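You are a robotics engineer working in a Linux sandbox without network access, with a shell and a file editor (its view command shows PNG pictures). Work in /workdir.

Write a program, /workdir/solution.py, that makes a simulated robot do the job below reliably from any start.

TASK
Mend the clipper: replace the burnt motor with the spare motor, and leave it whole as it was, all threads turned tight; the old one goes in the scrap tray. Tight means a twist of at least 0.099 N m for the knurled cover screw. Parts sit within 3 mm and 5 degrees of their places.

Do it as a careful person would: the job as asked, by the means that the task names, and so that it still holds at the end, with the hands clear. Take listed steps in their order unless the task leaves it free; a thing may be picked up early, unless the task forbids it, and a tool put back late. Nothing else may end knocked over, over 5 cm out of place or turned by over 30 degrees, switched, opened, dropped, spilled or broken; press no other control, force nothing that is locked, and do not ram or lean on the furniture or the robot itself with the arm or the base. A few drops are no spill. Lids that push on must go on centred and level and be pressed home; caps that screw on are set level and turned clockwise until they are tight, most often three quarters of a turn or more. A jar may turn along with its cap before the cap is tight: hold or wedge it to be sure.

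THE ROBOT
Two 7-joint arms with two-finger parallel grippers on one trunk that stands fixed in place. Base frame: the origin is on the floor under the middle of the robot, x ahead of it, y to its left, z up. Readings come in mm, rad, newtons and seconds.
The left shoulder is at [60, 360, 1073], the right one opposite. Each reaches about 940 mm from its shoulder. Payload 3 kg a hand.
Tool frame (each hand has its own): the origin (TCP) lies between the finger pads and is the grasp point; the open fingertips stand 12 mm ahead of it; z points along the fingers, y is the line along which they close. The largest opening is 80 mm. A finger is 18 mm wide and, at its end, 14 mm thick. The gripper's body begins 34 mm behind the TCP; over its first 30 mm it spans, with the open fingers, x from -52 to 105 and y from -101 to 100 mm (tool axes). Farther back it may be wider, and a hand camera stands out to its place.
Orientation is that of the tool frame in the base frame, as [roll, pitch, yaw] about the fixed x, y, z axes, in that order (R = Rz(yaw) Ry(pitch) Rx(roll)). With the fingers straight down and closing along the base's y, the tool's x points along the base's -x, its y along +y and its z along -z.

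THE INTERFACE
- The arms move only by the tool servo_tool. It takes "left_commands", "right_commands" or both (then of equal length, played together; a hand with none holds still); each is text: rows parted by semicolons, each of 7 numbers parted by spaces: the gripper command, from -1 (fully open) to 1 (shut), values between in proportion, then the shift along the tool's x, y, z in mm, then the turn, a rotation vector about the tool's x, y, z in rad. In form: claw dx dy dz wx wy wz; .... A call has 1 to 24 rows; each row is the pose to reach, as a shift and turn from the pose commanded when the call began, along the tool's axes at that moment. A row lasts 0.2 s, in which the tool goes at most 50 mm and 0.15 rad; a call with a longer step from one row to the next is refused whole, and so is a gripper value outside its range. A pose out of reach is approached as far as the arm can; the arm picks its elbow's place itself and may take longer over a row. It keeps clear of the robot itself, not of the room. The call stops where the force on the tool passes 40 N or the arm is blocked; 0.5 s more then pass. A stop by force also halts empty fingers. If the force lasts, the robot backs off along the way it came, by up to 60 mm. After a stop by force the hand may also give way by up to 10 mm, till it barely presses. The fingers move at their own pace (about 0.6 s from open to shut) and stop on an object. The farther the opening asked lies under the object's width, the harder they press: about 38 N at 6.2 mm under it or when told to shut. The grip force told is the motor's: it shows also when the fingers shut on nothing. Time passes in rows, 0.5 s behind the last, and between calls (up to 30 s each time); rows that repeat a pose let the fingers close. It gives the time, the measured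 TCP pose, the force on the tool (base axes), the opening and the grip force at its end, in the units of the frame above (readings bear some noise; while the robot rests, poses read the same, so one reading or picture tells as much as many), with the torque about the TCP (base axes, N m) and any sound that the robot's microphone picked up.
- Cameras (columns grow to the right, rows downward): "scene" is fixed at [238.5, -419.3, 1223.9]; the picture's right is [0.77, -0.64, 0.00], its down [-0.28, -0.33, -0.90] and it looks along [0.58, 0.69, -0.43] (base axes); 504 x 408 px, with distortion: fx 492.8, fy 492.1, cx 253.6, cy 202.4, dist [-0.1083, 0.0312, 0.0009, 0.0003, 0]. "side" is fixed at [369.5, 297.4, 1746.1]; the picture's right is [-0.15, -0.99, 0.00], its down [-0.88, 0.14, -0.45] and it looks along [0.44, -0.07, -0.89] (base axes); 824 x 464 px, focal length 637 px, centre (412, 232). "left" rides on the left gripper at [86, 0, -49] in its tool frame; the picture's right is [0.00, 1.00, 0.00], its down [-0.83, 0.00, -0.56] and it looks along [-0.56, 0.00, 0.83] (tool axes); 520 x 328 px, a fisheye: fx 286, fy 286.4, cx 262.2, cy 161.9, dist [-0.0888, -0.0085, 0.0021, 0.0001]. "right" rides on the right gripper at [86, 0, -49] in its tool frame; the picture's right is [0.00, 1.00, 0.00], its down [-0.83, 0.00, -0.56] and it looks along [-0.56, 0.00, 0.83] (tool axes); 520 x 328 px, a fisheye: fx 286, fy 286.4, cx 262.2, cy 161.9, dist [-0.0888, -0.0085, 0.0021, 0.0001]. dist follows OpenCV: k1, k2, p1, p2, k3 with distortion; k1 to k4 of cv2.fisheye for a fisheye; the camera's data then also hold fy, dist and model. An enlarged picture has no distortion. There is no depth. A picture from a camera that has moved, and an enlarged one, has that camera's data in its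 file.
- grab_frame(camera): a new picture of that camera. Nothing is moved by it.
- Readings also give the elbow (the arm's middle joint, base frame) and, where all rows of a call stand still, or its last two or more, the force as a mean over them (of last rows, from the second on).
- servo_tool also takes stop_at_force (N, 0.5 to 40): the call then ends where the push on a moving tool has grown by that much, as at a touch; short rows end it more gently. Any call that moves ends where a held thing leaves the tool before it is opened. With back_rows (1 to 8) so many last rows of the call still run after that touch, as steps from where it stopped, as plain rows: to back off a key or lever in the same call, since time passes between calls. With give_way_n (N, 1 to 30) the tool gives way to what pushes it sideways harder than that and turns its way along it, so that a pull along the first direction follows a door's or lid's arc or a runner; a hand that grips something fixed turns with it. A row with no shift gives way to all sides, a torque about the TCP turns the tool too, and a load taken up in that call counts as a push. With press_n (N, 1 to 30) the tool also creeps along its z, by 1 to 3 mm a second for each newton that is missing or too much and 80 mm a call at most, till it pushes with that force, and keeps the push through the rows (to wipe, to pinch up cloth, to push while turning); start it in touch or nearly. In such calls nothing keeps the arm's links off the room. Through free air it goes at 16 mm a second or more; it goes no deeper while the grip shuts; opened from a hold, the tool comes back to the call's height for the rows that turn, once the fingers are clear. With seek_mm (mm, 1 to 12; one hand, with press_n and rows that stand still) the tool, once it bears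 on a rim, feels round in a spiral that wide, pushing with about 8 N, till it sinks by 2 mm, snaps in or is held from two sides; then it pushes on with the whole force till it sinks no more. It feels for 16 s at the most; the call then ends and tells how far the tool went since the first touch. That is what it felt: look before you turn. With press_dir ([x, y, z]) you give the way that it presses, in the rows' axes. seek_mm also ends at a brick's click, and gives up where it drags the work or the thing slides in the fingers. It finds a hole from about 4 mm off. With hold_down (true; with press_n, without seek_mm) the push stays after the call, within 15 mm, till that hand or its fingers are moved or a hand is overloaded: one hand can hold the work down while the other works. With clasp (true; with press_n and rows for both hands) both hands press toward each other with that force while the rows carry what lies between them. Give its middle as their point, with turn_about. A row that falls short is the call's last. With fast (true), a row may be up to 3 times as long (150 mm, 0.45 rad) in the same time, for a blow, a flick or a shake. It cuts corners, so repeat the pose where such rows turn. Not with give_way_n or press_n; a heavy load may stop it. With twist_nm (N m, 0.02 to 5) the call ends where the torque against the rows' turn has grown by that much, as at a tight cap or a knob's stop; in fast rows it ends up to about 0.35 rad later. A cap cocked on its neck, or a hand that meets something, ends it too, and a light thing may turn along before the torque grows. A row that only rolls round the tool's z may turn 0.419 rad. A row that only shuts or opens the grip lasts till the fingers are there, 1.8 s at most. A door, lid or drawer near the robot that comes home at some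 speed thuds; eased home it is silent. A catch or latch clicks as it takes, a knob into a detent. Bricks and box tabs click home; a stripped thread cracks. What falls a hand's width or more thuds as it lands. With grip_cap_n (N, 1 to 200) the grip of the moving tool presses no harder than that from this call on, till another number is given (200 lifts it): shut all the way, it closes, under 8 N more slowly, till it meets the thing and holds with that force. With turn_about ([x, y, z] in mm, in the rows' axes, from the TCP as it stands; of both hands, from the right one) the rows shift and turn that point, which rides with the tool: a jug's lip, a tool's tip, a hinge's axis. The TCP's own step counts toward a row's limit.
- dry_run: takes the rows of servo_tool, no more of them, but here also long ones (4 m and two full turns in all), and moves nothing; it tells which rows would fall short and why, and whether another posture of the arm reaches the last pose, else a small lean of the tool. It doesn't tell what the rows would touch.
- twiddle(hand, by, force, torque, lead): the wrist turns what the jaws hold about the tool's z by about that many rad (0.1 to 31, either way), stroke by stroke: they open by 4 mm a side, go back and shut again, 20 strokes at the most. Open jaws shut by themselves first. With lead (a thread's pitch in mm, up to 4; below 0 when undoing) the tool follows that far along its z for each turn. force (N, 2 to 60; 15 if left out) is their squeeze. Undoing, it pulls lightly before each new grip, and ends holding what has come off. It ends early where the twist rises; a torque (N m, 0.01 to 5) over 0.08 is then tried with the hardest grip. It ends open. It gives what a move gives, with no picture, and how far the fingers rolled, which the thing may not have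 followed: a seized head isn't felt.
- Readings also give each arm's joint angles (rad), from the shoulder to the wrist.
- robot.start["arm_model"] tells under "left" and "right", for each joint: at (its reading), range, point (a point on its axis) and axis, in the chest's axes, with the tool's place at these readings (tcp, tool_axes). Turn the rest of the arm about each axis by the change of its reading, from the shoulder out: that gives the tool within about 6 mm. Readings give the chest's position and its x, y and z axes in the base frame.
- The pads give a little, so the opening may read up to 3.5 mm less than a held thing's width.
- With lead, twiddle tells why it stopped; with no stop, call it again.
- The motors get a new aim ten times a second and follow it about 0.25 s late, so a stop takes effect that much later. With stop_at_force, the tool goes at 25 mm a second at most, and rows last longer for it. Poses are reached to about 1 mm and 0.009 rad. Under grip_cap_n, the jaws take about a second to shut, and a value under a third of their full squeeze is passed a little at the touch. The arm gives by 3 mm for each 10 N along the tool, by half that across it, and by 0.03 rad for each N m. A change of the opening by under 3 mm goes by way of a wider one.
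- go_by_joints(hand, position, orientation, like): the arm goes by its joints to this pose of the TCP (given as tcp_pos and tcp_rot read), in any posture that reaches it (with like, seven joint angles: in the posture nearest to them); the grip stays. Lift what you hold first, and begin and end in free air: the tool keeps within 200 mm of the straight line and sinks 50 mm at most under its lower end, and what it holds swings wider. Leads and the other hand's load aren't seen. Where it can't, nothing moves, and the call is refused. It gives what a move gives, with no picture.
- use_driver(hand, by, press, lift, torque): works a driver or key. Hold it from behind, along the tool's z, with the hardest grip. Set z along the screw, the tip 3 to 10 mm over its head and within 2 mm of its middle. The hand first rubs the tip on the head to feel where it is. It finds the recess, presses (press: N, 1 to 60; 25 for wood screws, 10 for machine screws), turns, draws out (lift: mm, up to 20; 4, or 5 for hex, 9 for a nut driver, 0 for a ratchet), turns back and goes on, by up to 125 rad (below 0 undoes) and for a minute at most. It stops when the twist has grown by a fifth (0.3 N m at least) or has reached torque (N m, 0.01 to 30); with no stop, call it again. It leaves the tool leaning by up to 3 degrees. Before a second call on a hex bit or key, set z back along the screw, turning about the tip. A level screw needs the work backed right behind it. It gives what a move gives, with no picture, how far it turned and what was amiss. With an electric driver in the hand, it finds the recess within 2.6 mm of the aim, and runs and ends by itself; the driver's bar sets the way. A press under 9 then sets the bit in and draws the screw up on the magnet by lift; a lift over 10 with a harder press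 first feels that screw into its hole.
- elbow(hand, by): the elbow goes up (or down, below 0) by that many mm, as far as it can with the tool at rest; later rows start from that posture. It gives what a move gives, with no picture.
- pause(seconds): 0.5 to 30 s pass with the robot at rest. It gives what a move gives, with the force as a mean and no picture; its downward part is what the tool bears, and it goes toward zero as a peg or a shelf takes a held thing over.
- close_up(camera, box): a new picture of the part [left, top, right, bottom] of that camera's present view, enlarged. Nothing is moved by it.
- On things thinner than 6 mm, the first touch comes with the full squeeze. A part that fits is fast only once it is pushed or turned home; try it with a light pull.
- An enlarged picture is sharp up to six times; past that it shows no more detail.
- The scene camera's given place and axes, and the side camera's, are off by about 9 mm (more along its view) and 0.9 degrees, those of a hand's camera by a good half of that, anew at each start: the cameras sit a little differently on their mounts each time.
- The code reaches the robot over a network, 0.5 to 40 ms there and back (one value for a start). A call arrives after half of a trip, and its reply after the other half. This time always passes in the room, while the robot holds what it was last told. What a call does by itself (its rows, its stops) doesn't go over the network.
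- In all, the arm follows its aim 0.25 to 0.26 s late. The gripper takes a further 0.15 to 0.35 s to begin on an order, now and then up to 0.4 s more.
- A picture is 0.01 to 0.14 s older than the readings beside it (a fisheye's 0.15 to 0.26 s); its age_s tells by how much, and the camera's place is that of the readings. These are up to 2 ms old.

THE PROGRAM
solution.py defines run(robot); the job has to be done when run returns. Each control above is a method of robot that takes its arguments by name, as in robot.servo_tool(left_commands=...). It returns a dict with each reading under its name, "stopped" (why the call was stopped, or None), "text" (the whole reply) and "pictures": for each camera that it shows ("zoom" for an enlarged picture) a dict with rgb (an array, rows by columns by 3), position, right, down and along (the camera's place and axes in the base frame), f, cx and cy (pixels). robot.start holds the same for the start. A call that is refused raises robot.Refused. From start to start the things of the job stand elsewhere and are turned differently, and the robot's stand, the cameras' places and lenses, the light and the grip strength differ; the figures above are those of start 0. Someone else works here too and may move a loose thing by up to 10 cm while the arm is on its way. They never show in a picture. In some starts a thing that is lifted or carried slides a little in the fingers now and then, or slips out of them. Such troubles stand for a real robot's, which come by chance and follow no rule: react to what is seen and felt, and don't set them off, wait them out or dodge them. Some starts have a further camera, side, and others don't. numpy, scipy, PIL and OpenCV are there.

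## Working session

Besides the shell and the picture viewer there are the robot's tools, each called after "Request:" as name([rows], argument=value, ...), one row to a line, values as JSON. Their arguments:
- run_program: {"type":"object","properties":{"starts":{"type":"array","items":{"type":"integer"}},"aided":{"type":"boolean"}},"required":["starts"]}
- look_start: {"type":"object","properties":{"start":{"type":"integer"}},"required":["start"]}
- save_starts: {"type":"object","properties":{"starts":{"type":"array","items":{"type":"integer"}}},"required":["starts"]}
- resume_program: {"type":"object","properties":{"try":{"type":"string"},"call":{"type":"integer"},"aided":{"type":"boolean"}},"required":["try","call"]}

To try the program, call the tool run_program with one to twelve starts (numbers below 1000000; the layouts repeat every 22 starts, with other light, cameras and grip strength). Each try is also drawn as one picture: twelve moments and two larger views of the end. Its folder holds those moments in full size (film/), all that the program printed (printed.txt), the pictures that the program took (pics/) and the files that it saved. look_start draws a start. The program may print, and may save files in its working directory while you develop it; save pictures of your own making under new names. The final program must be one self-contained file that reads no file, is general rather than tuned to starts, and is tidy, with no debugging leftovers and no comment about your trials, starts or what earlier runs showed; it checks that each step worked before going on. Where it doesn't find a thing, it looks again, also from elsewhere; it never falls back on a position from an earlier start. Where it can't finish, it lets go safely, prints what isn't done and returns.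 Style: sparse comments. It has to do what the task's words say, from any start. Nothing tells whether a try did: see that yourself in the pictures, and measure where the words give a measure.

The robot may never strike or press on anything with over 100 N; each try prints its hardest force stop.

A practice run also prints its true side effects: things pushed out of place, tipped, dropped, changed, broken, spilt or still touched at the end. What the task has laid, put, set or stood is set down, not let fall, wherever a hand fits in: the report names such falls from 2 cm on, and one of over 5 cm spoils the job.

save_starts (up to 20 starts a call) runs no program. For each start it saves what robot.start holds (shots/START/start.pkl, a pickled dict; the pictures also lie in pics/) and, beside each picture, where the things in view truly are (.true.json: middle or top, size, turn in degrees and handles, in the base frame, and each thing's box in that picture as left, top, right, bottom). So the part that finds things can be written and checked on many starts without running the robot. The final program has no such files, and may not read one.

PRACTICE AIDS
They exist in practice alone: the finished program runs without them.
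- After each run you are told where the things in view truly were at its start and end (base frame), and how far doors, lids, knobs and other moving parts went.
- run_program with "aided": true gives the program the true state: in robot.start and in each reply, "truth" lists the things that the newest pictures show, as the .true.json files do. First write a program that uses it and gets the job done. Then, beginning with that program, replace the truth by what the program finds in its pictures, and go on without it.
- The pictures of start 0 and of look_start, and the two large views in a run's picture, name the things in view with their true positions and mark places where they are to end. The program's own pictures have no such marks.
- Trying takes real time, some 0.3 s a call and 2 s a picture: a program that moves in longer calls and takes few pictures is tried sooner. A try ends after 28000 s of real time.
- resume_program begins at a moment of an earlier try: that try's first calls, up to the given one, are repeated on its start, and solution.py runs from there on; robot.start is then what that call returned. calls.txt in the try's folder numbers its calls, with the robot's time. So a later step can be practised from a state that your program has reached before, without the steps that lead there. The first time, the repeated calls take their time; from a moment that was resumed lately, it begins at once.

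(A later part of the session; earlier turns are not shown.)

View /workdir/runs/002_start0/pics/001_zoom.png

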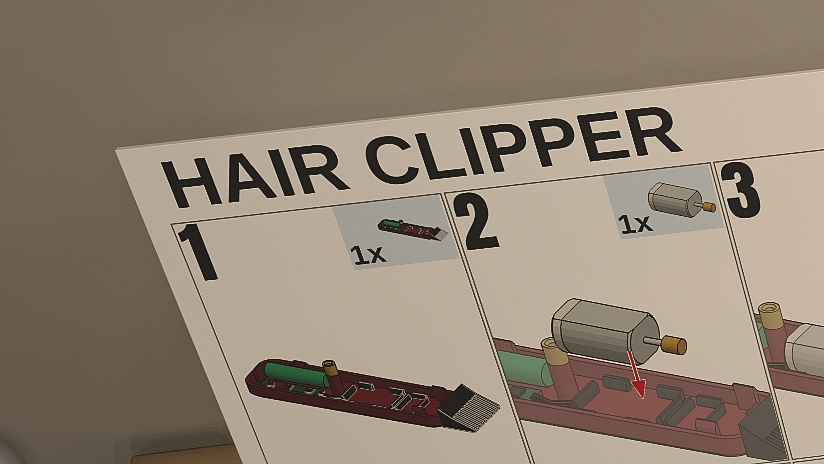

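View /workdir/runs/002_start0/pics/002_zoom.png

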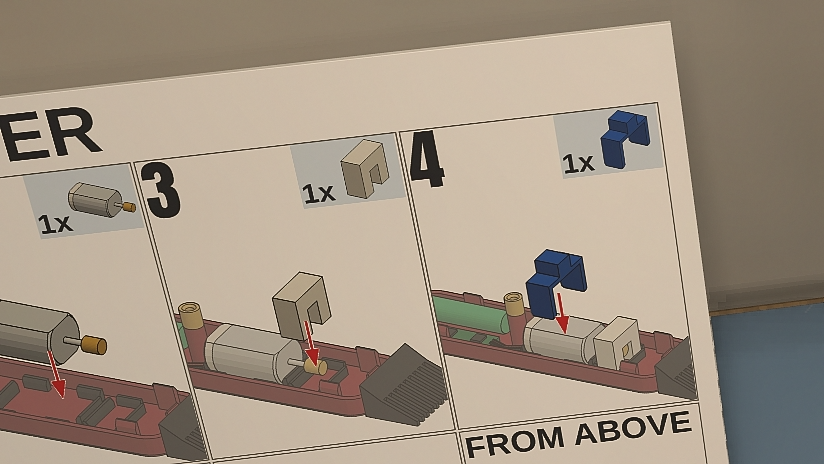

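View /workdir/runs/002_start0/pics/003_zoom.png

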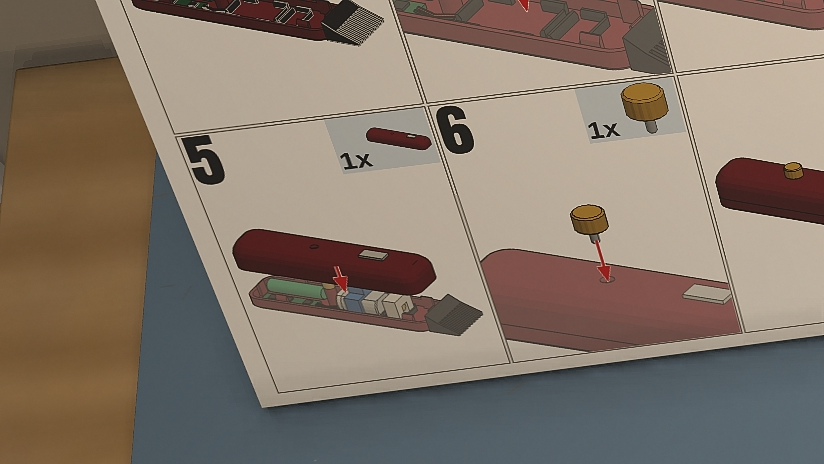

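View /workdir/runs/002_start0/pics/005_zoom.png

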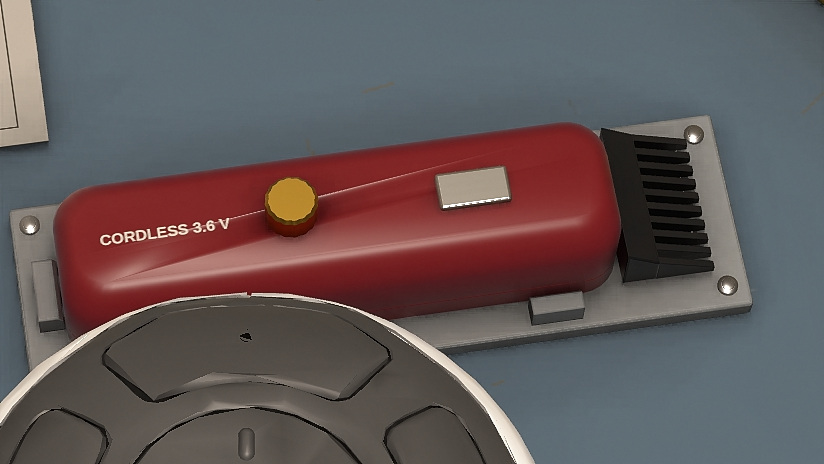

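View /workdir/runs/002_start0/pics/006_zoom.png

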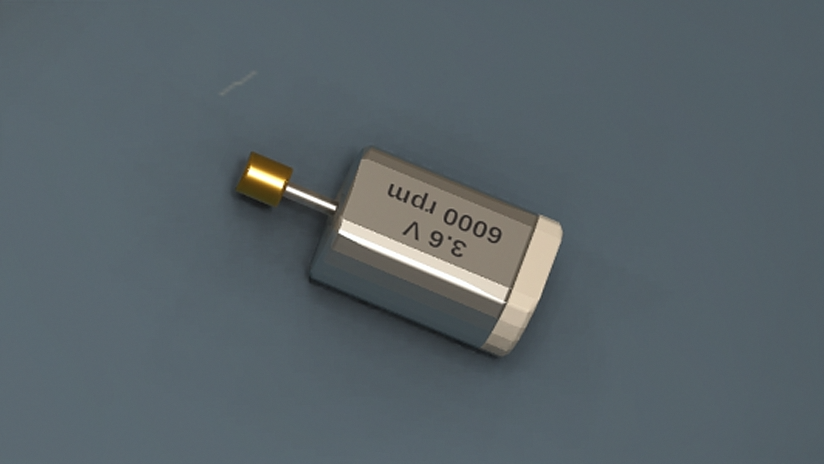

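View /workdir/runs/002_start0/pics/009_zoom.png

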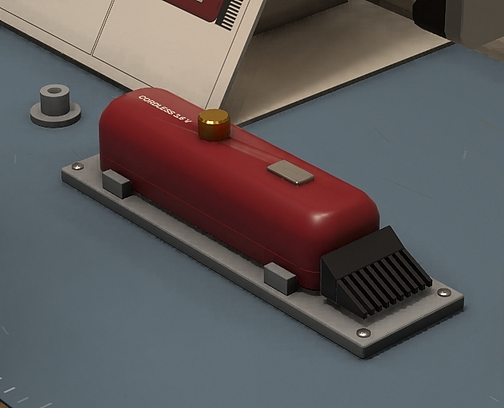

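```bash
cd /workdir; cat > /tmp/ov.py <<'EOF'
import pickle, json, glob, numpy as np, cv2
for s in range(20):
    d = pickle.load(open(f'shots/{s}/start.pkl','rb'))
    th={}
    for f in glob.glob(f'shots/{s}/pics/*.true.json'):
        for t in json.load(open(f))['things']:
            th[t['name']]=t
    print(s, list(d['pictures']), d['left_tcp_pos'], d['right_tcp_pos'], d['chest position'], np.round(d['chest axes'][0],3))
    for k,t in th.items():
        print('    ',k, t.get('centre',t.get('top')), t['size'], t['yaw'], t.get('foot_top_z'))
    for c,p in d['pictures'].items():
        print('      cam',c, p['rgb'].shape, p['position'], np.round(p['along'],2), p['f'], p.get('model'))
EOF
python3 /tmp/ov.py
```

```text
0 ['scene', 'right', 'left', 'side'] [503.8, 284.8, 1061.6] [522.8, -114.2, 1068.6] [0.0, 0.0, 1073.0] [ 1. -0.  0.]
     spare motor [762.0, -89.0, 752.0] [56.0, 27.0, 20.0] 55.0 [742.0, 762.0]
     clipper cover [790.0, 220.0, 778.0] [170.0, 46.0, 30.0] -90.0 [763.0, 792.0]
     knurled cover screw [790.0, 234.0, 790.0] [16.0, 16.0, 21.0] -90.0 [780.0, 801.0]
     scrap tray [876.0, 8.0, 746.0] [100.0, 80.0] 37.0 None
     hair clipper body [790.0, 205.0, 768.0] [199.0, 46.0, 36.0] -90.0 [750.0, 786.0]
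      cam scene (408, 504, 3) [ 238.5 -419.3 1223.9] [ 0.58  0.69 -0.43] 492.8 radial
      cam right (328, 520, 3) [ 436.2 -115.2 1117.2] [ 0.56 -0.   -0.83] 286.0 fisheye
      cam left (328, 520, 3) [ 418.   283.5 1112.2] [ 0.56  0.   -0.83] 286.0 fisheye
      cam side (464, 824, 3) [ 369.5  297.4 1746.1] [ 0.44 -0.07 -0.89] 637.4 None
1 ['scene', 'right', 'left', 'side'] [567.5, 384.6, 1017.9] [615.1, -187.1, 988.4] [-0.1, 0.1, 1073.1] [ 1. -0.  0.]
     spare motor [702.0, -48.0, 752.0] [56.0, 27.0, 20.0] -44.0 [742.0, 762.0]
     clipper cover [790.0, 170.0, 778.0] [170.0, 46.0, 30.0] -90.0 [763.0, 792.0]
     knurled cover screw [790.0, 184.0, 790.0] [16.0, 16.0, 21.0] -90.0 [780.0, 801.0]
     scrap tray [750.0, -175.0, 753.0] [110.0, 90.0, 22.0] -90.0 [742.0, 764.0]
     leaflet [919.0, 495.0, 875.0] [420.0, 193.0, 265.0] -84.0 [742.0, 1007.0]
     hair clipper body [790.0, 155.0, 768.0] [199.0, 46.0, 36.0] -90.0 [750.0, 786.0]
      cam scene (408, 504, 3) [-168.8 1143.1 1219.5] [ 0.68 -0.7  -0.25] 492.8 radial
      cam right (328, 520, 3) [ 529.  -188.3 1037. ] [ 0.56 -0.   -0.83] 286.0 fisheye
      cam left (328, 520, 3) [ 482.4  383.7 1068.8] [ 0.56 -0.   -0.83] 286.0 fisheye
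      cam side (464, 824, 3) [ 237.6 -602.4 1138.3] [ 0.56  0.77 -0.3 ] 637.4 None
2 ['scene', 'right', 'left', 'side'] [490.8, 197.7, 988.1] [617.1, -216.7, 1027.1] [0.1, -0.1, 1072.9] [ 1. -0.  0.]
     spare motor [754.0, -106.0, 752.0] [56.0, 27.0, 20.0] 39.0 [742.0, 762.0]
     clipper cover [690.0, 120.0, 778.0] [170.0, 46.0, 30.0] -90.0 [763.0, 792.0]
     knurled cover screw [690.0, 134.0, 790.0] [16.0, 16.0, 21.0] -90.0 [780.0, 801.0]
     scrap tray [637.0, -168.0, 753.0] [110.0, 90.0, 22.0] 33.0 [742.0, 764.0]
     hair clipper body [690.0, 105.0, 768.0] [199.0, 46.0, 36.0] -90.0 [750.0, 786.0]
     insulating tape [870.0, -420.0, 749.0] [62.0, 62.0, 19.0] -90.0 [740.0, 759.0]
     leaflet [821.0, 452.0, 875.0] [420.0, 193.0, 265.0] -91.0 [742.0, 1007.0]
      cam scene (408, 504, 3) [ 186.  -598.3 1133.5] [ 0.56  0.77 -0.31] 492.8 radial
      cam right (328, 520, 3) [ 532.5 -217.  1075.7] [ 0.56  0.   -0.83] 286.0 fisheye
      cam left (328, 520, 3) [ 405.8  198.4 1039.3] [ 0.56 -0.   -0.83] 286.0 fisheye
      cam side (464, 824, 3) [ 393.9  249.  1807.6] [ 0.3  -0.09 -0.95] 637.4 None
3 ['scene', 'right', 'left', 'side'] [499.0, 184.2, 1008.2] [586.0, -229.6, 1043.7] [0.0, 0.2, 1073.1] [ 1. -0.  0.]
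     spare motor [770.0, -101.0, 752.0] [56.0, 27.0, 20.0] 162.0 [742.0, 762.0]
     clipper cover [740.0, 70.0, 778.0] [170.0, 46.0, 30.0] -90.0 [763.0, 792.0]
     knurled cover screw [740.0, 84.0, 790.0] [16.0, 16.0, 21.0] -90.0 [780.0, 801.0]
     scrap tray [787.0, -212.0, 753.0] [110.0, 90.0, 22.0] -173.0 [742.0, 764.0]
     hair clipper body [740.0, 55.0, 768.0] [199.0, 46.0, 36.0] -90.0 [750.0, 786.0]
      cam scene (408, 504, 3) [ 192.7  861.5 1269.9] [ 0.58 -0.71 -0.41] 462.0 radial
      cam right (328, 520, 3) [ 501.1 -229.9 1092.1] [ 0.56 -0.   -0.83] 286.0 fisheye
      cam left (328, 520, 3) [ 414.3  184.6 1059.1] [ 0.56 -0.   -0.83] 286.0 fisheye
      cam side (464, 824, 3) [ 510.9  290.4 1821.5] [ 0.26 -0.19 -0.95] 637.4 None
4 ['scene', 'right', 'left', 'side'] [493.2, 267.1, 1090.1] [534.6, -152.5, 1048.3] [-0.0, -0.1, 1073.1] [1. 0. 0.]
     spare motor [782.0, 45.0, 752.0] [56.0, 27.0, 20.0] 5.0 [742.0, 762.0]
     clipper cover [690.0, 120.0, 778.0] [170.0, 46.0, 30.0] -90.0 [763.0, 792.0]
     knurled cover screw [690.0, 134.0, 790.0] [16.0, 16.0, 21.0] -90.0 [780.0, 801.0]
     scrap tray [644.0, -102.0, 753.0] [110.0, 90.0, 22.0] -26.0 [742.0, 764.0]
     hair clipper body [690.0, 105.0, 768.0] [199.0, 46.0, 36.0] -90.0 [750.0, 786.0]
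     leaflet [839.0, 402.0, 875.0] [420.0, 193.0, 265.0] -89.0 [742.0, 1007.0]
      cam scene (408, 504, 3) [ 164.   905.4 1059.6] [ 0.56 -0.8  -0.18] 438.9 radial
      cam right (328, 520, 3) [ 447.4 -153.1 1096.7] [ 0.56 -0.   -0.83] 286.0 fisheye
      cam left (328, 520, 3) [ 406.7  266.1 1141.2] [ 0.56 -0.   -0.83] 286.0 fisheye
      cam side (464, 824, 3) [ 168.9  215.7 2041.8] [ 0.38 -0.02 -0.92] 637.4 None
5 ['scene', 'right', 'left', 'side'] [569.0, 372.9, 1052.7] [512.3, -209.9, 1088.1] [0.0, -0.0, 1073.1] [ 1. -0.  0.]
     spare motor [805.0, 10.0, 752.0] [56.0, 27.0, 20.0] 121.0 [742.0, 762.0]
     clipper cover [690.0, 120.0, 778.0] [170.0, 46.0, 30.0] -90.0 [763.0, 792.0]
     knurled cover screw [690.0, 134.0, 790.0] [16.0, 16.0, 21.0] -90.0 [780.0, 801.0]
     scrap tray [602.0, -99.0, 753.0] [110.0, 90.0, 22.0] -173.0 [742.0, 764.0]
     leaflet [846.0, 457.0, 875.0] [420.0, 193.0, 265.0] -90.0 [742.0, 1007.0]
     hair clipper body [690.0, 105.0, 768.0] [199.0, 46.0, 36.0] -90.0 [750.0, 786.0]
      cam scene (408, 504, 3) [ 235.2 -577.5 1201.3] [ 0.46  0.79 -0.4 ] 492.8 radial
      cam right (328, 520, 3) [ 427.6 -210.2 1136.8] [ 0.56  0.   -0.83] 286.0 fisheye
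      cam left (328, 520, 3) [ 484.1  373.3 1103.5] [ 0.56 -0.   -0.83] 286.0 fisheye
      cam side (464, 824, 3) [ 675.4  -49.9 1783.2] [-0.13  0.23 -0.96] 535.8 None
6 ['scene', 'right', 'left', 'side'] [509.6, 354.9, 990.1] [610.1, -225.8, 1019.4] [-0.1, -0.0, 1073.2] [ 1. -0.  0.]
     spare motor [836.0, -51.0, 752.0] [56.0, 27.0, 20.0] -61.0 [742.0, 762.0]
     clipper cover [790.0, 170.0, 778.0] [170.0, 46.0, 30.0] -90.0 [763.0, 792.0]
     knurled cover screw [790.0, 184.0, 790.0] [16.0, 16.0, 21.0] -90.0 [780.0, 801.0]
     scrap tray [750.0, -175.0, 753.0] [110.0, 90.0, 22.0] -90.0 [742.0, 764.0]
     hair clipper body [790.0, 155.0, 768.0] [199.0, 46.0, 36.0] -90.0 [750.0, 786.0]
      cam scene (408, 504, 3) [ 191.3 -541.7 1135.9] [ 0.61  0.74 -0.3 ] 492.8 radial
      cam right (328, 520, 3) [ 523.4 -227.  1067.9] [ 0.56 -0.   -0.83] 286.0 fisheye
      cam left (328, 520, 3) [ 423.8  353.6 1040.9] [ 0.56 -0.   -0.83] 286.0 fisheye
      cam side (464, 824, 3) [ 425.7  202.4 1794.5] [ 0.32 -0.03 -0.95] 637.4 None
7 ['scene', 'right', 'left', 'side'] [608.1, 256.2, 1000.5] [495.3, -190.8, 1063.3] [-0.2, -0.1, 1072.8] [ 1. -0.  0.]
     spare motor [671.0, 52.0, 752.0] [56.0, 27.0, 20.0] 66.0 [742.0, 762.0]
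     clipper cover [790.0, 120.0, 778.0] [170.0, 46.0, 30.0] -90.0 [763.0, 792.0]
     knurled cover screw [790.0, 134.0, 790.0] [16.0, 16.0, 21.0] -90.0 [780.0, 801.0]
     scrap tray [750.0, -225.0, 753.0] [110.0, 90.0, 22.0] -90.0 [742.0, 764.0]
     hair clipper body [790.0, 105.0, 768.0] [199.0, 46.0, 36.0] -90.0 [750.0, 786.0]
     leaflet [908.0, 471.0, 875.0] [420.0, 193.0, 265.0] -82.0 [742.0, 1007.0]
      cam scene (408, 504, 3) [ 182.2 -641.2 1128.3] [ 0.59  0.75 -0.31] 492.8 radial
      cam right (328, 520, 3) [ 409.5 -191.6 1111.9] [ 0.56 -0.   -0.83] 286.0 fisheye
      cam left (328, 520, 3) [ 522.9  255.6 1050.7] [ 0.56 -0.   -0.83] 286.0 fisheye
      cam side (464, 824, 3) [ 371.7   71.1 1827.4] [ 0.3   0.05 -0.95] 637.4 None
8 ['scene', 'right', 'left', 'side'] [533.1, 239.8, 1071.2] [584.5, -250.5, 1005.8] [-0.0, -0.2, 1072.9] [ 1. -0.  0.]
     spare motor [847.0, -69.0, 752.0] [56.0, 27.0, 20.0] -131.0 [742.0, 762.0]
     clipper cover [790.0, 120.0, 778.0] [170.0, 46.0, 30.0] -90.0 [763.0, 792.0]
     knurled cover screw [790.0, 134.0, 790.0] [16.0, 16.0, 21.0] -90.0 [780.0, 801.0]
     scrap tray [707.0, -67.0, 753.0] [110.0, 90.0, 22.0] -85.0 [742.0, 764.0]
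     hair clipper body [790.0, 105.0, 768.0] [199.0, 46.0, 36.0] -90.0 [750.0, 786.0]
      cam scene (408, 504, 3) [ 369.3  929.2 1070.3] [ 0.43 -0.88 -0.2 ] 467.5 radial
      cam right (328, 520, 3) [ 499.  -249.6 1054.4] [ 0.56  0.   -0.83] 286.0 fisheye
      cam left (328, 520, 3) [ 447.   240.6 1121.5] [ 0.56  0.   -0.83] 286.0 fisheye
      cam side (464, 824, 3) [ 421.   153.4 1763.4] [ 0.27  0.03 -0.96] 637.4 None
9 ['scene', 'right', 'left', 'side'] [629.8, 276.0, 1031.3] [622.0, -155.4, 1036.8] [0.2, -0.0, 1073.1] [1. 0. 0.]
     spare motor [661.0, 41.0, 752.0] [56.0, 27.0, 20.0] -111.0 [742.0, 762.0]
     clipper cover [790.0, 120.0, 778.0] [170.0, 46.0, 30.0] -90.0 [763.0, 792.0]
     knurled cover screw [790.0, 134.0, 790.0] [16.0, 16.0, 21.0] -90.0 [780.0, 801.0]
     scrap tray [750.0, -225.0, 753.0] [110.0, 90.0, 22.0] -90.0 [742.0, 764.0]
     hair clipper body [790.0, 105.0, 768.0] [199.0, 46.0, 36.0] -90.0 [750.0, 786.0]
     leaflet [933.0, 446.0, 875.0] [420.0, 193.0, 265.0] -92.0 [742.0, 1007.0]
      cam scene (408, 504, 3) [ 188.7  956.5 1182.5] [ 0.58 -0.76 -0.31] 430.3 radial
      cam right (328, 520, 3) [ 536.7 -156.2 1085.4] [ 0.56  0.   -0.83] 286.0 fisheye
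      cam left (328, 520, 3) [ 544.9  275.8 1081.9] [ 0.56  0.   -0.83] 286.0 fisheye
      cam side (464, 824, 3) [ 854.2  186.5 1841.5] [-0.22 -0.03 -0.98] 637.4 None
10 ['scene', 'right', 'left', 'side'] [551.4, 281.4, 1073.7] [530.4, -132.7, 993.3] [0.2, 0.1, 1073.1] [ 1. -0.  0.]
     spare motor [563.0, 87.0, 752.0] [56.0, 27.0, 20.0] -107.0 [742.0, 762.0]
     clipper cover [690.0, 120.0, 778.0] [170.0, 46.0, 30.0] -90.0 [763.0, 792.0]
     knurled cover screw [690.0, 134.0, 790.0] [16.0, 16.0, 21.0] -90.0 [780.0, 801.0]
     scrap tray [650.0, -225.0, 753.0] [110.0, 90.0, 22.0] -90.0 [742.0, 764.0]
     hair clipper body [690.0, 105.0, 768.0] [199.0, 46.0, 36.0] -90.0 [750.0, 786.0]
     leaflet [845.0, 462.0, 875.0] [420.0, 193.0, 265.0] -91.0 [742.0, 1007.0]
      cam scene (408, 504, 3) [ 150.3  988.7 1217.5] [ 0.52 -0.78 -0.35] 436.0 radial
      cam right (328, 520, 3) [ 443.7 -132.  1041.9] [ 0.56 -0.   -0.83] 286.0 fisheye
      cam left (328, 520, 3) [ 464.6  281.5 1124. ] [ 0.56 -0.   -0.83] 286.0 fisheye
      cam side (464, 824, 3) [ 738.8  125.4 1852.9] [-0.11  0.07 -0.99] 633.1 None
11 ['scene', 'right', 'left', 'side'] [583.7, 338.0, 1048.1] [648.5, -227.6, 1023.1] [0.1, -0.1, 1073.0] [ 1. -0.  0.]
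     spare motor [758.0, -29.0, 752.0] [56.0, 27.0, 20.0] 112.0 [742.0, 762.0]
     clipper cover [690.0, 120.0, 778.0] [170.0, 46.0, 30.0] -90.0 [763.0, 792.0]
     knurled cover screw [690.0, 134.0, 790.0] [16.0, 16.0, 21.0] -90.0 [780.0, 801.0]
     scrap tray [639.0, -84.0, 753.0] [110.0, 90.0, 22.0] 34.0 [742.0, 764.0]
     leaflet [833.0, 408.0, 875.0] [420.0, 193.0, 265.0] -89.0 [742.0, 1007.0]
     hair clipper body [690.0, 105.0, 768.0] [199.0, 46.0, 36.0] -90.0 [750.0, 786.0]
     insulating tape [870.0, -420.0, 749.0] [62.0, 62.0, 19.0] -90.0 [740.0, 759.0]
      cam scene (408, 504, 3) [ 219.4  893.7 1246.6] [ 0.48 -0.77 -0.42] 450.5 radial
      cam right (328, 520, 3) [ 563.7 -227.8 1071.7] [ 0.56  0.   -0.83] 286.0 fisheye
      cam left (328, 520, 3) [ 498.6  338.6 1098.6] [ 0.56  0.   -0.83] 286.0 fisheye
      cam side (464, 824, 3) [ 520.8  234.7 1798.9] [ 0.19 -0.11 -0.98] 637.4 None
12 ['scene', 'right', 'left', 'side'] [494.0, 396.7, 1011.0] [598.7, -174.3, 1013.0] [0.0, 0.0, 1073.1] [ 1. -0.  0.]
     spare motor [801.0, -19.0, 752.0] [56.0, 27.0, 20.0] -58.0 [742.0, 762.0]
     clipper cover [790.0, 220.0, 778.0] [170.0, 46.0, 30.0] -90.0 [763.0, 792.0]
     knurled cover screw [790.0, 234.0, 790.0] [16.0, 16.0, 21.0] -90.0 [780.0, 801.0]
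     scrap tray [702.0, -9.0, 753.0] [110.0, 90.0, 22.0] 95.0 [742.0, 764.0]
     hair clipper body [790.0, 205.0, 768.0] [199.0, 46.0, 36.0] -90.0 [750.0, 786.0]
      cam scene (408, 504, 3) [ 240.1 -542.8 1177.3] [ 0.5   0.81 -0.32] 492.8 radial
      cam right (328, 520, 3) [ 513.7 -173.3 1061.7] [ 0.56  0.   -0.83] 286.0 fisheye
      cam left (328, 520, 3) [ 408.3  398.1 1061.9] [ 0.56  0.   -0.83] 286.0 fisheye
      cam side (464, 824, 3) [ 363.7  322.7 1770.7] [ 0.38 -0.07 -0.92] 637.4 None
13 ['scene', 'right', 'left', 'side'] [486.8, 208.9, 1042.3] [546.4, -271.6, 995.5] [0.1, 0.1, 1073.0] [ 1. -0.  0.]
     spare motor [731.0, -176.0, 752.0] [56.0, 27.0, 20.0] 165.0 [742.0, 762.0]
     clipper cover [690.0, 70.0, 778.0] [170.0, 46.0, 30.0] -90.0 [763.0, 792.0]
     knurled cover screw [690.0, 84.0, 790.0] [16.0, 16.0, 21.0] -90.0 [780.0, 801.0]
     scrap tray [650.0, -275.0, 753.0] [110.0, 90.0, 22.0] -90.0 [742.0, 764.0]
     hair clipper body [690.0, 55.0, 768.0] [199.0, 46.0, 36.0] -90.0 [750.0, 786.0]
     leaflet [823.0, 393.0, 875.0] [420.0, 193.0, 265.0] -91.0 [742.0, 1007.0]
      cam scene (408, 504, 3) [ 190.2 -696.9 1137. ] [ 0.54  0.79 -0.31] 492.8 radial
      cam right (328, 520, 3) [ 461.3 -272.2 1044.3] [ 0.56  0.   -0.83] 286.0 fisheye
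      cam left (328, 520, 3) [ 401.8  209.1 1092.8] [ 0.56  0.   -0.83] 286.0 fisheye
      cam side (464, 824, 3) [ 430.6  297.2 1813.5] [ 0.23 -0.24 -0.94] 595.0 None
14 ['scene', 'right', 'left', 'side'] [605.3, 266.0, 1031.6] [605.9, -201.2, 1020.0] [0.0, -0.1, 1073.2] [ 1. -0.  0.]
     spare motor [790.0, -56.0, 752.0] [56.0, 27.0, 20.0] -118.0 [742.0, 762.0]
     clipper cover [690.0, 120.0, 778.0] [170.0, 46.0, 30.0] -90.0 [763.0, 792.0]
     knurled cover screw [690.0, 134.0, 790.0] [16.0, 16.0, 21.0] -90.0 [780.0, 801.0]
     scrap tray [650.0, -225.0, 753.0] [110.0, 90.0, 22.0] -90.0 [742.0, 764.0]
     hair clipper body [690.0, 105.0, 768.0] [199.0, 46.0, 36.0] -90.0 [750.0, 786.0]
     leaflet [811.0, 446.0, 875.0] [420.0, 193.0, 265.0] -89.0 [742.0, 1007.0]
     insulating tape [870.0, -420.0, 749.0] [62.0, 62.0, 19.0] -90.0 [740.0, 759.0]
      cam scene (408, 504, 3) [ 151.9  919.5 1144.7] [ 0.55 -0.77 -0.32] 420.5 radial
      cam right (328, 520, 3) [ 520.8 -200.2 1068.7] [ 0.56 -0.   -0.83] 286.0 fisheye
      cam left (328, 520, 3) [ 519.   267.  1082.1] [ 0.56 -0.   -0.83] 286.0 fisheye
      cam side (464, 824, 3) [ 607.2  310.1 1827.3] [-0.01 -0.13 -0.99] 374.8 None
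15 ['scene', 'right', 'left', 'side'] [524.7, 338.5, 1096.6] [659.8, -202.4, 1079.9] [-0.1, 0.0, 1073.1] [ 1. -0.  0.]
     spare motor [830.0, 25.0, 752.0] [56.0, 27.0, 20.0] -84.0 [742.0, 762.0]
     clipper cover [740.0, 120.0, 778.0] [170.0, 46.0, 30.0] -90.0 [763.0, 792.0]
     knurled cover screw [740.0, 134.0, 790.0] [16.0, 16.0, 21.0] -90.0 [780.0, 801.0]
     scrap tray [743.0, -120.0, 753.0] [110.0, 90.0, 22.0] -117.0 [742.0, 764.0]
      cam scene (408, 504, 3) [ 264.3  883.  1235.7] [ 0.52 -0.75 -0.4 ] 452.4 radial
      cam right (328, 520, 3) [ 574.8 -202.4 1128.7] [ 0.56  0.   -0.83] 286.0 fisheye
      cam left (328, 520, 3) [ 439.3  339.3 1147.2] [ 0.56  0.   -0.83] 286.0 fisheye
      cam side (464, 824, 3) [ 476.9  271.8 1766.1] [ 0.29 -0.11 -0.95] 637.4 None
16 ['scene', 'right', 'left', 'side'] [584.8, 306.7, 1053.3] [520.1, -125.5, 987.1] [0.0, -0.1, 1073.3] [ 1. -0.  0.]
     spare motor [693.0, 62.0, 752.0] [56.0, 27.0, 20.0] -6.0 [742.0, 762.0]
     clipper cover [590.0, 120.0, 778.0] [170.0, 46.0, 30.0] -90.0 [763.0, 792.0]
     knurled cover screw [590.0, 134.0, 790.0] [16.0, 16.0, 21.0] -90.0 [780.0, 801.0]
     scrap tray [550.0, -225.0, 753.0] [110.0, 90.0, 22.0] -90.0 [742.0, 764.0]
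     leaflet [739.0, 420.0, 875.0] [420.0, 193.0, 265.0] -90.0 [742.0, 1007.0]
     hair clipper body [590.0, 105.0, 768.0] [199.0, 46.0, 36.0] -90.0 [750.0, 786.0]
      cam scene (408, 504, 3) [ -76.1  728.5 1286.1] [ 0.74 -0.53 -0.41] 474.6 radial
      cam right (328, 520, 3) [ 433.4 -125.8 1035.7] [ 0.56  0.   -0.83] 286.0 fisheye
      cam left (328, 520, 3) [ 498.7  305.5 1103.8] [ 0.56  0.   -0.83] 286.0 fisheye
      cam side (464, 824, 3) [ 623.6   30.1 2167.9] [-0.08  0.05 -1.  ] 637.4 None
17 ['scene', 'right', 'left', 'side'] [559.2, 318.4, 1044.1] [575.4, -137.6, 1071.1] [-0.0, -0.2, 1072.9] [ 1. -0.  0.]
     spare motor [730.0, 33.0, 752.0] [56.0, 27.0, 20.0] 174.0 [742.0, 762.0]
     clipper cover [840.0, 220.0, 778.0] [170.0, 46.0, 30.0] -90.0 [763.0, 792.0]
     knurled cover screw [840.0, 234.0, 790.0] [16.0, 16.0, 21.0] -90.0 [780.0, 801.0]
     scrap tray [854.0, -3.0, 753.0] [110.0, 90.0, 22.0] -162.0 [742.0, 764.0]
     hair clipper body [840.0, 205.0, 768.0] [199.0, 46.0, 36.0] -90.0 [750.0, 786.0]
      cam scene (408, 504, 3) [ 177.7 -839.4 1215.4] [ 0.48  0.83 -0.28] 492.8 radial
      cam right (328, 520, 3) [ 488.5 -137.1 1119.7] [ 0.56 -0.   -0.83] 286.0 fisheye
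      cam left (328, 520, 3) [ 472.1  318.1 1094.7] [ 0.56 -0.   -0.83] 286.0 fisheye
      cam side (464, 824, 3) [ 462.8  339.  1811.8] [ 0.27 -0.01 -0.96] 637.4 None
18 ['scene', 'right', 'left', 'side'] [510.4, 258.2, 1081.7] [635.7, -254.0, 1002.4] [0.1, 0.0, 1073.1] [ 1. -0.  0.]
     spare motor [821.0, -38.0, 752.0] [56.0, 27.0, 20.0] 90.0 [742.0, 762.0]
     clipper cover [740.0, 120.0, 778.0] [170.0, 46.0, 30.0] -90.0 [763.0, 792.0]
     knurled cover screw [740.0, 134.0, 790.0] [16.0, 16.0, 21.0] -90.0 [780.0, 801.0]
     scrap tray [676.0, -124.0, 753.0] [110.0, 90.0, 22.0] 177.0 [742.0, 764.0]
     insulating tape [920.0, -420.0, 749.0] [62.0, 62.0, 19.0] -90.0 [740.0, 759.0]
     hair clipper body [740.0, 105.0, 768.0] [199.0, 46.0, 36.0] -90.0 [750.0, 786.0]
      cam scene (408, 504, 3) [ 303.5 -643.9 1185.1] [ 0.42  0.84 -0.35] 492.8 radial
      cam right (328, 520, 3) [ 550.7 -254.1 1051.1] [ 0.56  0.   -0.83] 286.0 fisheye
      cam left (328, 520, 3) [ 425.   259.1 1131.9] [ 0.56  0.   -0.83] 286.0 fisheye
      cam side (464, 824, 3) [ 353.1  211.  1781.9] [ 0.36 -0.03 -0.93] 637.4 None
19 ['scene', 'right', 'left', 'side'] [479.9, 214.7, 1012.4] [536.5, -174.9, 1014.9] [0.1, -0.1, 1073.0] [ 1. -0.  0.]
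     spare motor [847.0, 9.0, 752.0] [56.0, 27.0, 20.0] 68.0 [742.0, 762.0]
     clipper cover [790.0, 170.0, 778.0] [170.0, 46.0, 30.0] -90.0 [763.0, 792.0]
     knurled cover screw [790.0, 184.0, 790.0] [16.0, 16.0, 21.0] -90.0 [780.0, 801.0]
     scrap tray [750.0, -175.0, 753.0] [110.0, 90.0, 22.0] -90.0 [742.0, 764.0]
     hair clipper body [790.0, 155.0, 768.0] [199.0, 46.0, 36.0] -90.0 [750.0, 786.0]
      cam scene (408, 504, 3) [ 377.2 -648.2 1086.8] [ 0.44  0.86 -0.26] 492.8 radial
      cam right (328, 520, 3) [ 450.1 -175.6 1063.5] [ 0.56  0.   -0.83] 286.0 fisheye
      cam left (328, 520, 3) [ 394.1  214.  1063.2] [ 0.56  0.   -0.83] 286.0 fisheye
      cam side (464, 824, 3) [ 539.8  156.8 1837.2] [ 0.14  0.   -0.99] 620.9 None
```

```bash
cd /workdir; mkdir -p v; cat > /tmp/mos.py <<'EOF'
import pickle, numpy as np, cv2
for cam,name in (('scene','sc'),('left','l'),('right','r')):
    ims=[]
    for s in range(20):
        d = pickle.load(open(f'shots/{s}/start.pkl','rb'))
        im=d['pictures'][cam]['rgb'][:,:,::-1].copy()
        im=cv2.resize(im,(480,int(480*im.shape[0]/im.shape[1])))
        c=np.zeros((390 if cam=='scene' else 305,480,3),np.uint8); h=min(im.shape[0],c.shape[0]); c[:h]=im[:h]
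        cv2.putText(c,str(s),(5,25),0,0.9,(0,255,255),2)
        ims.append(c)
    cv2.imwrite(f'v/{name}.png',np.vstack([np.hstack(ims[i*4:i*4+4]) for i in range(5)]))
EOF
python3 /tmp/mos.py
```

```text
(no output)
```

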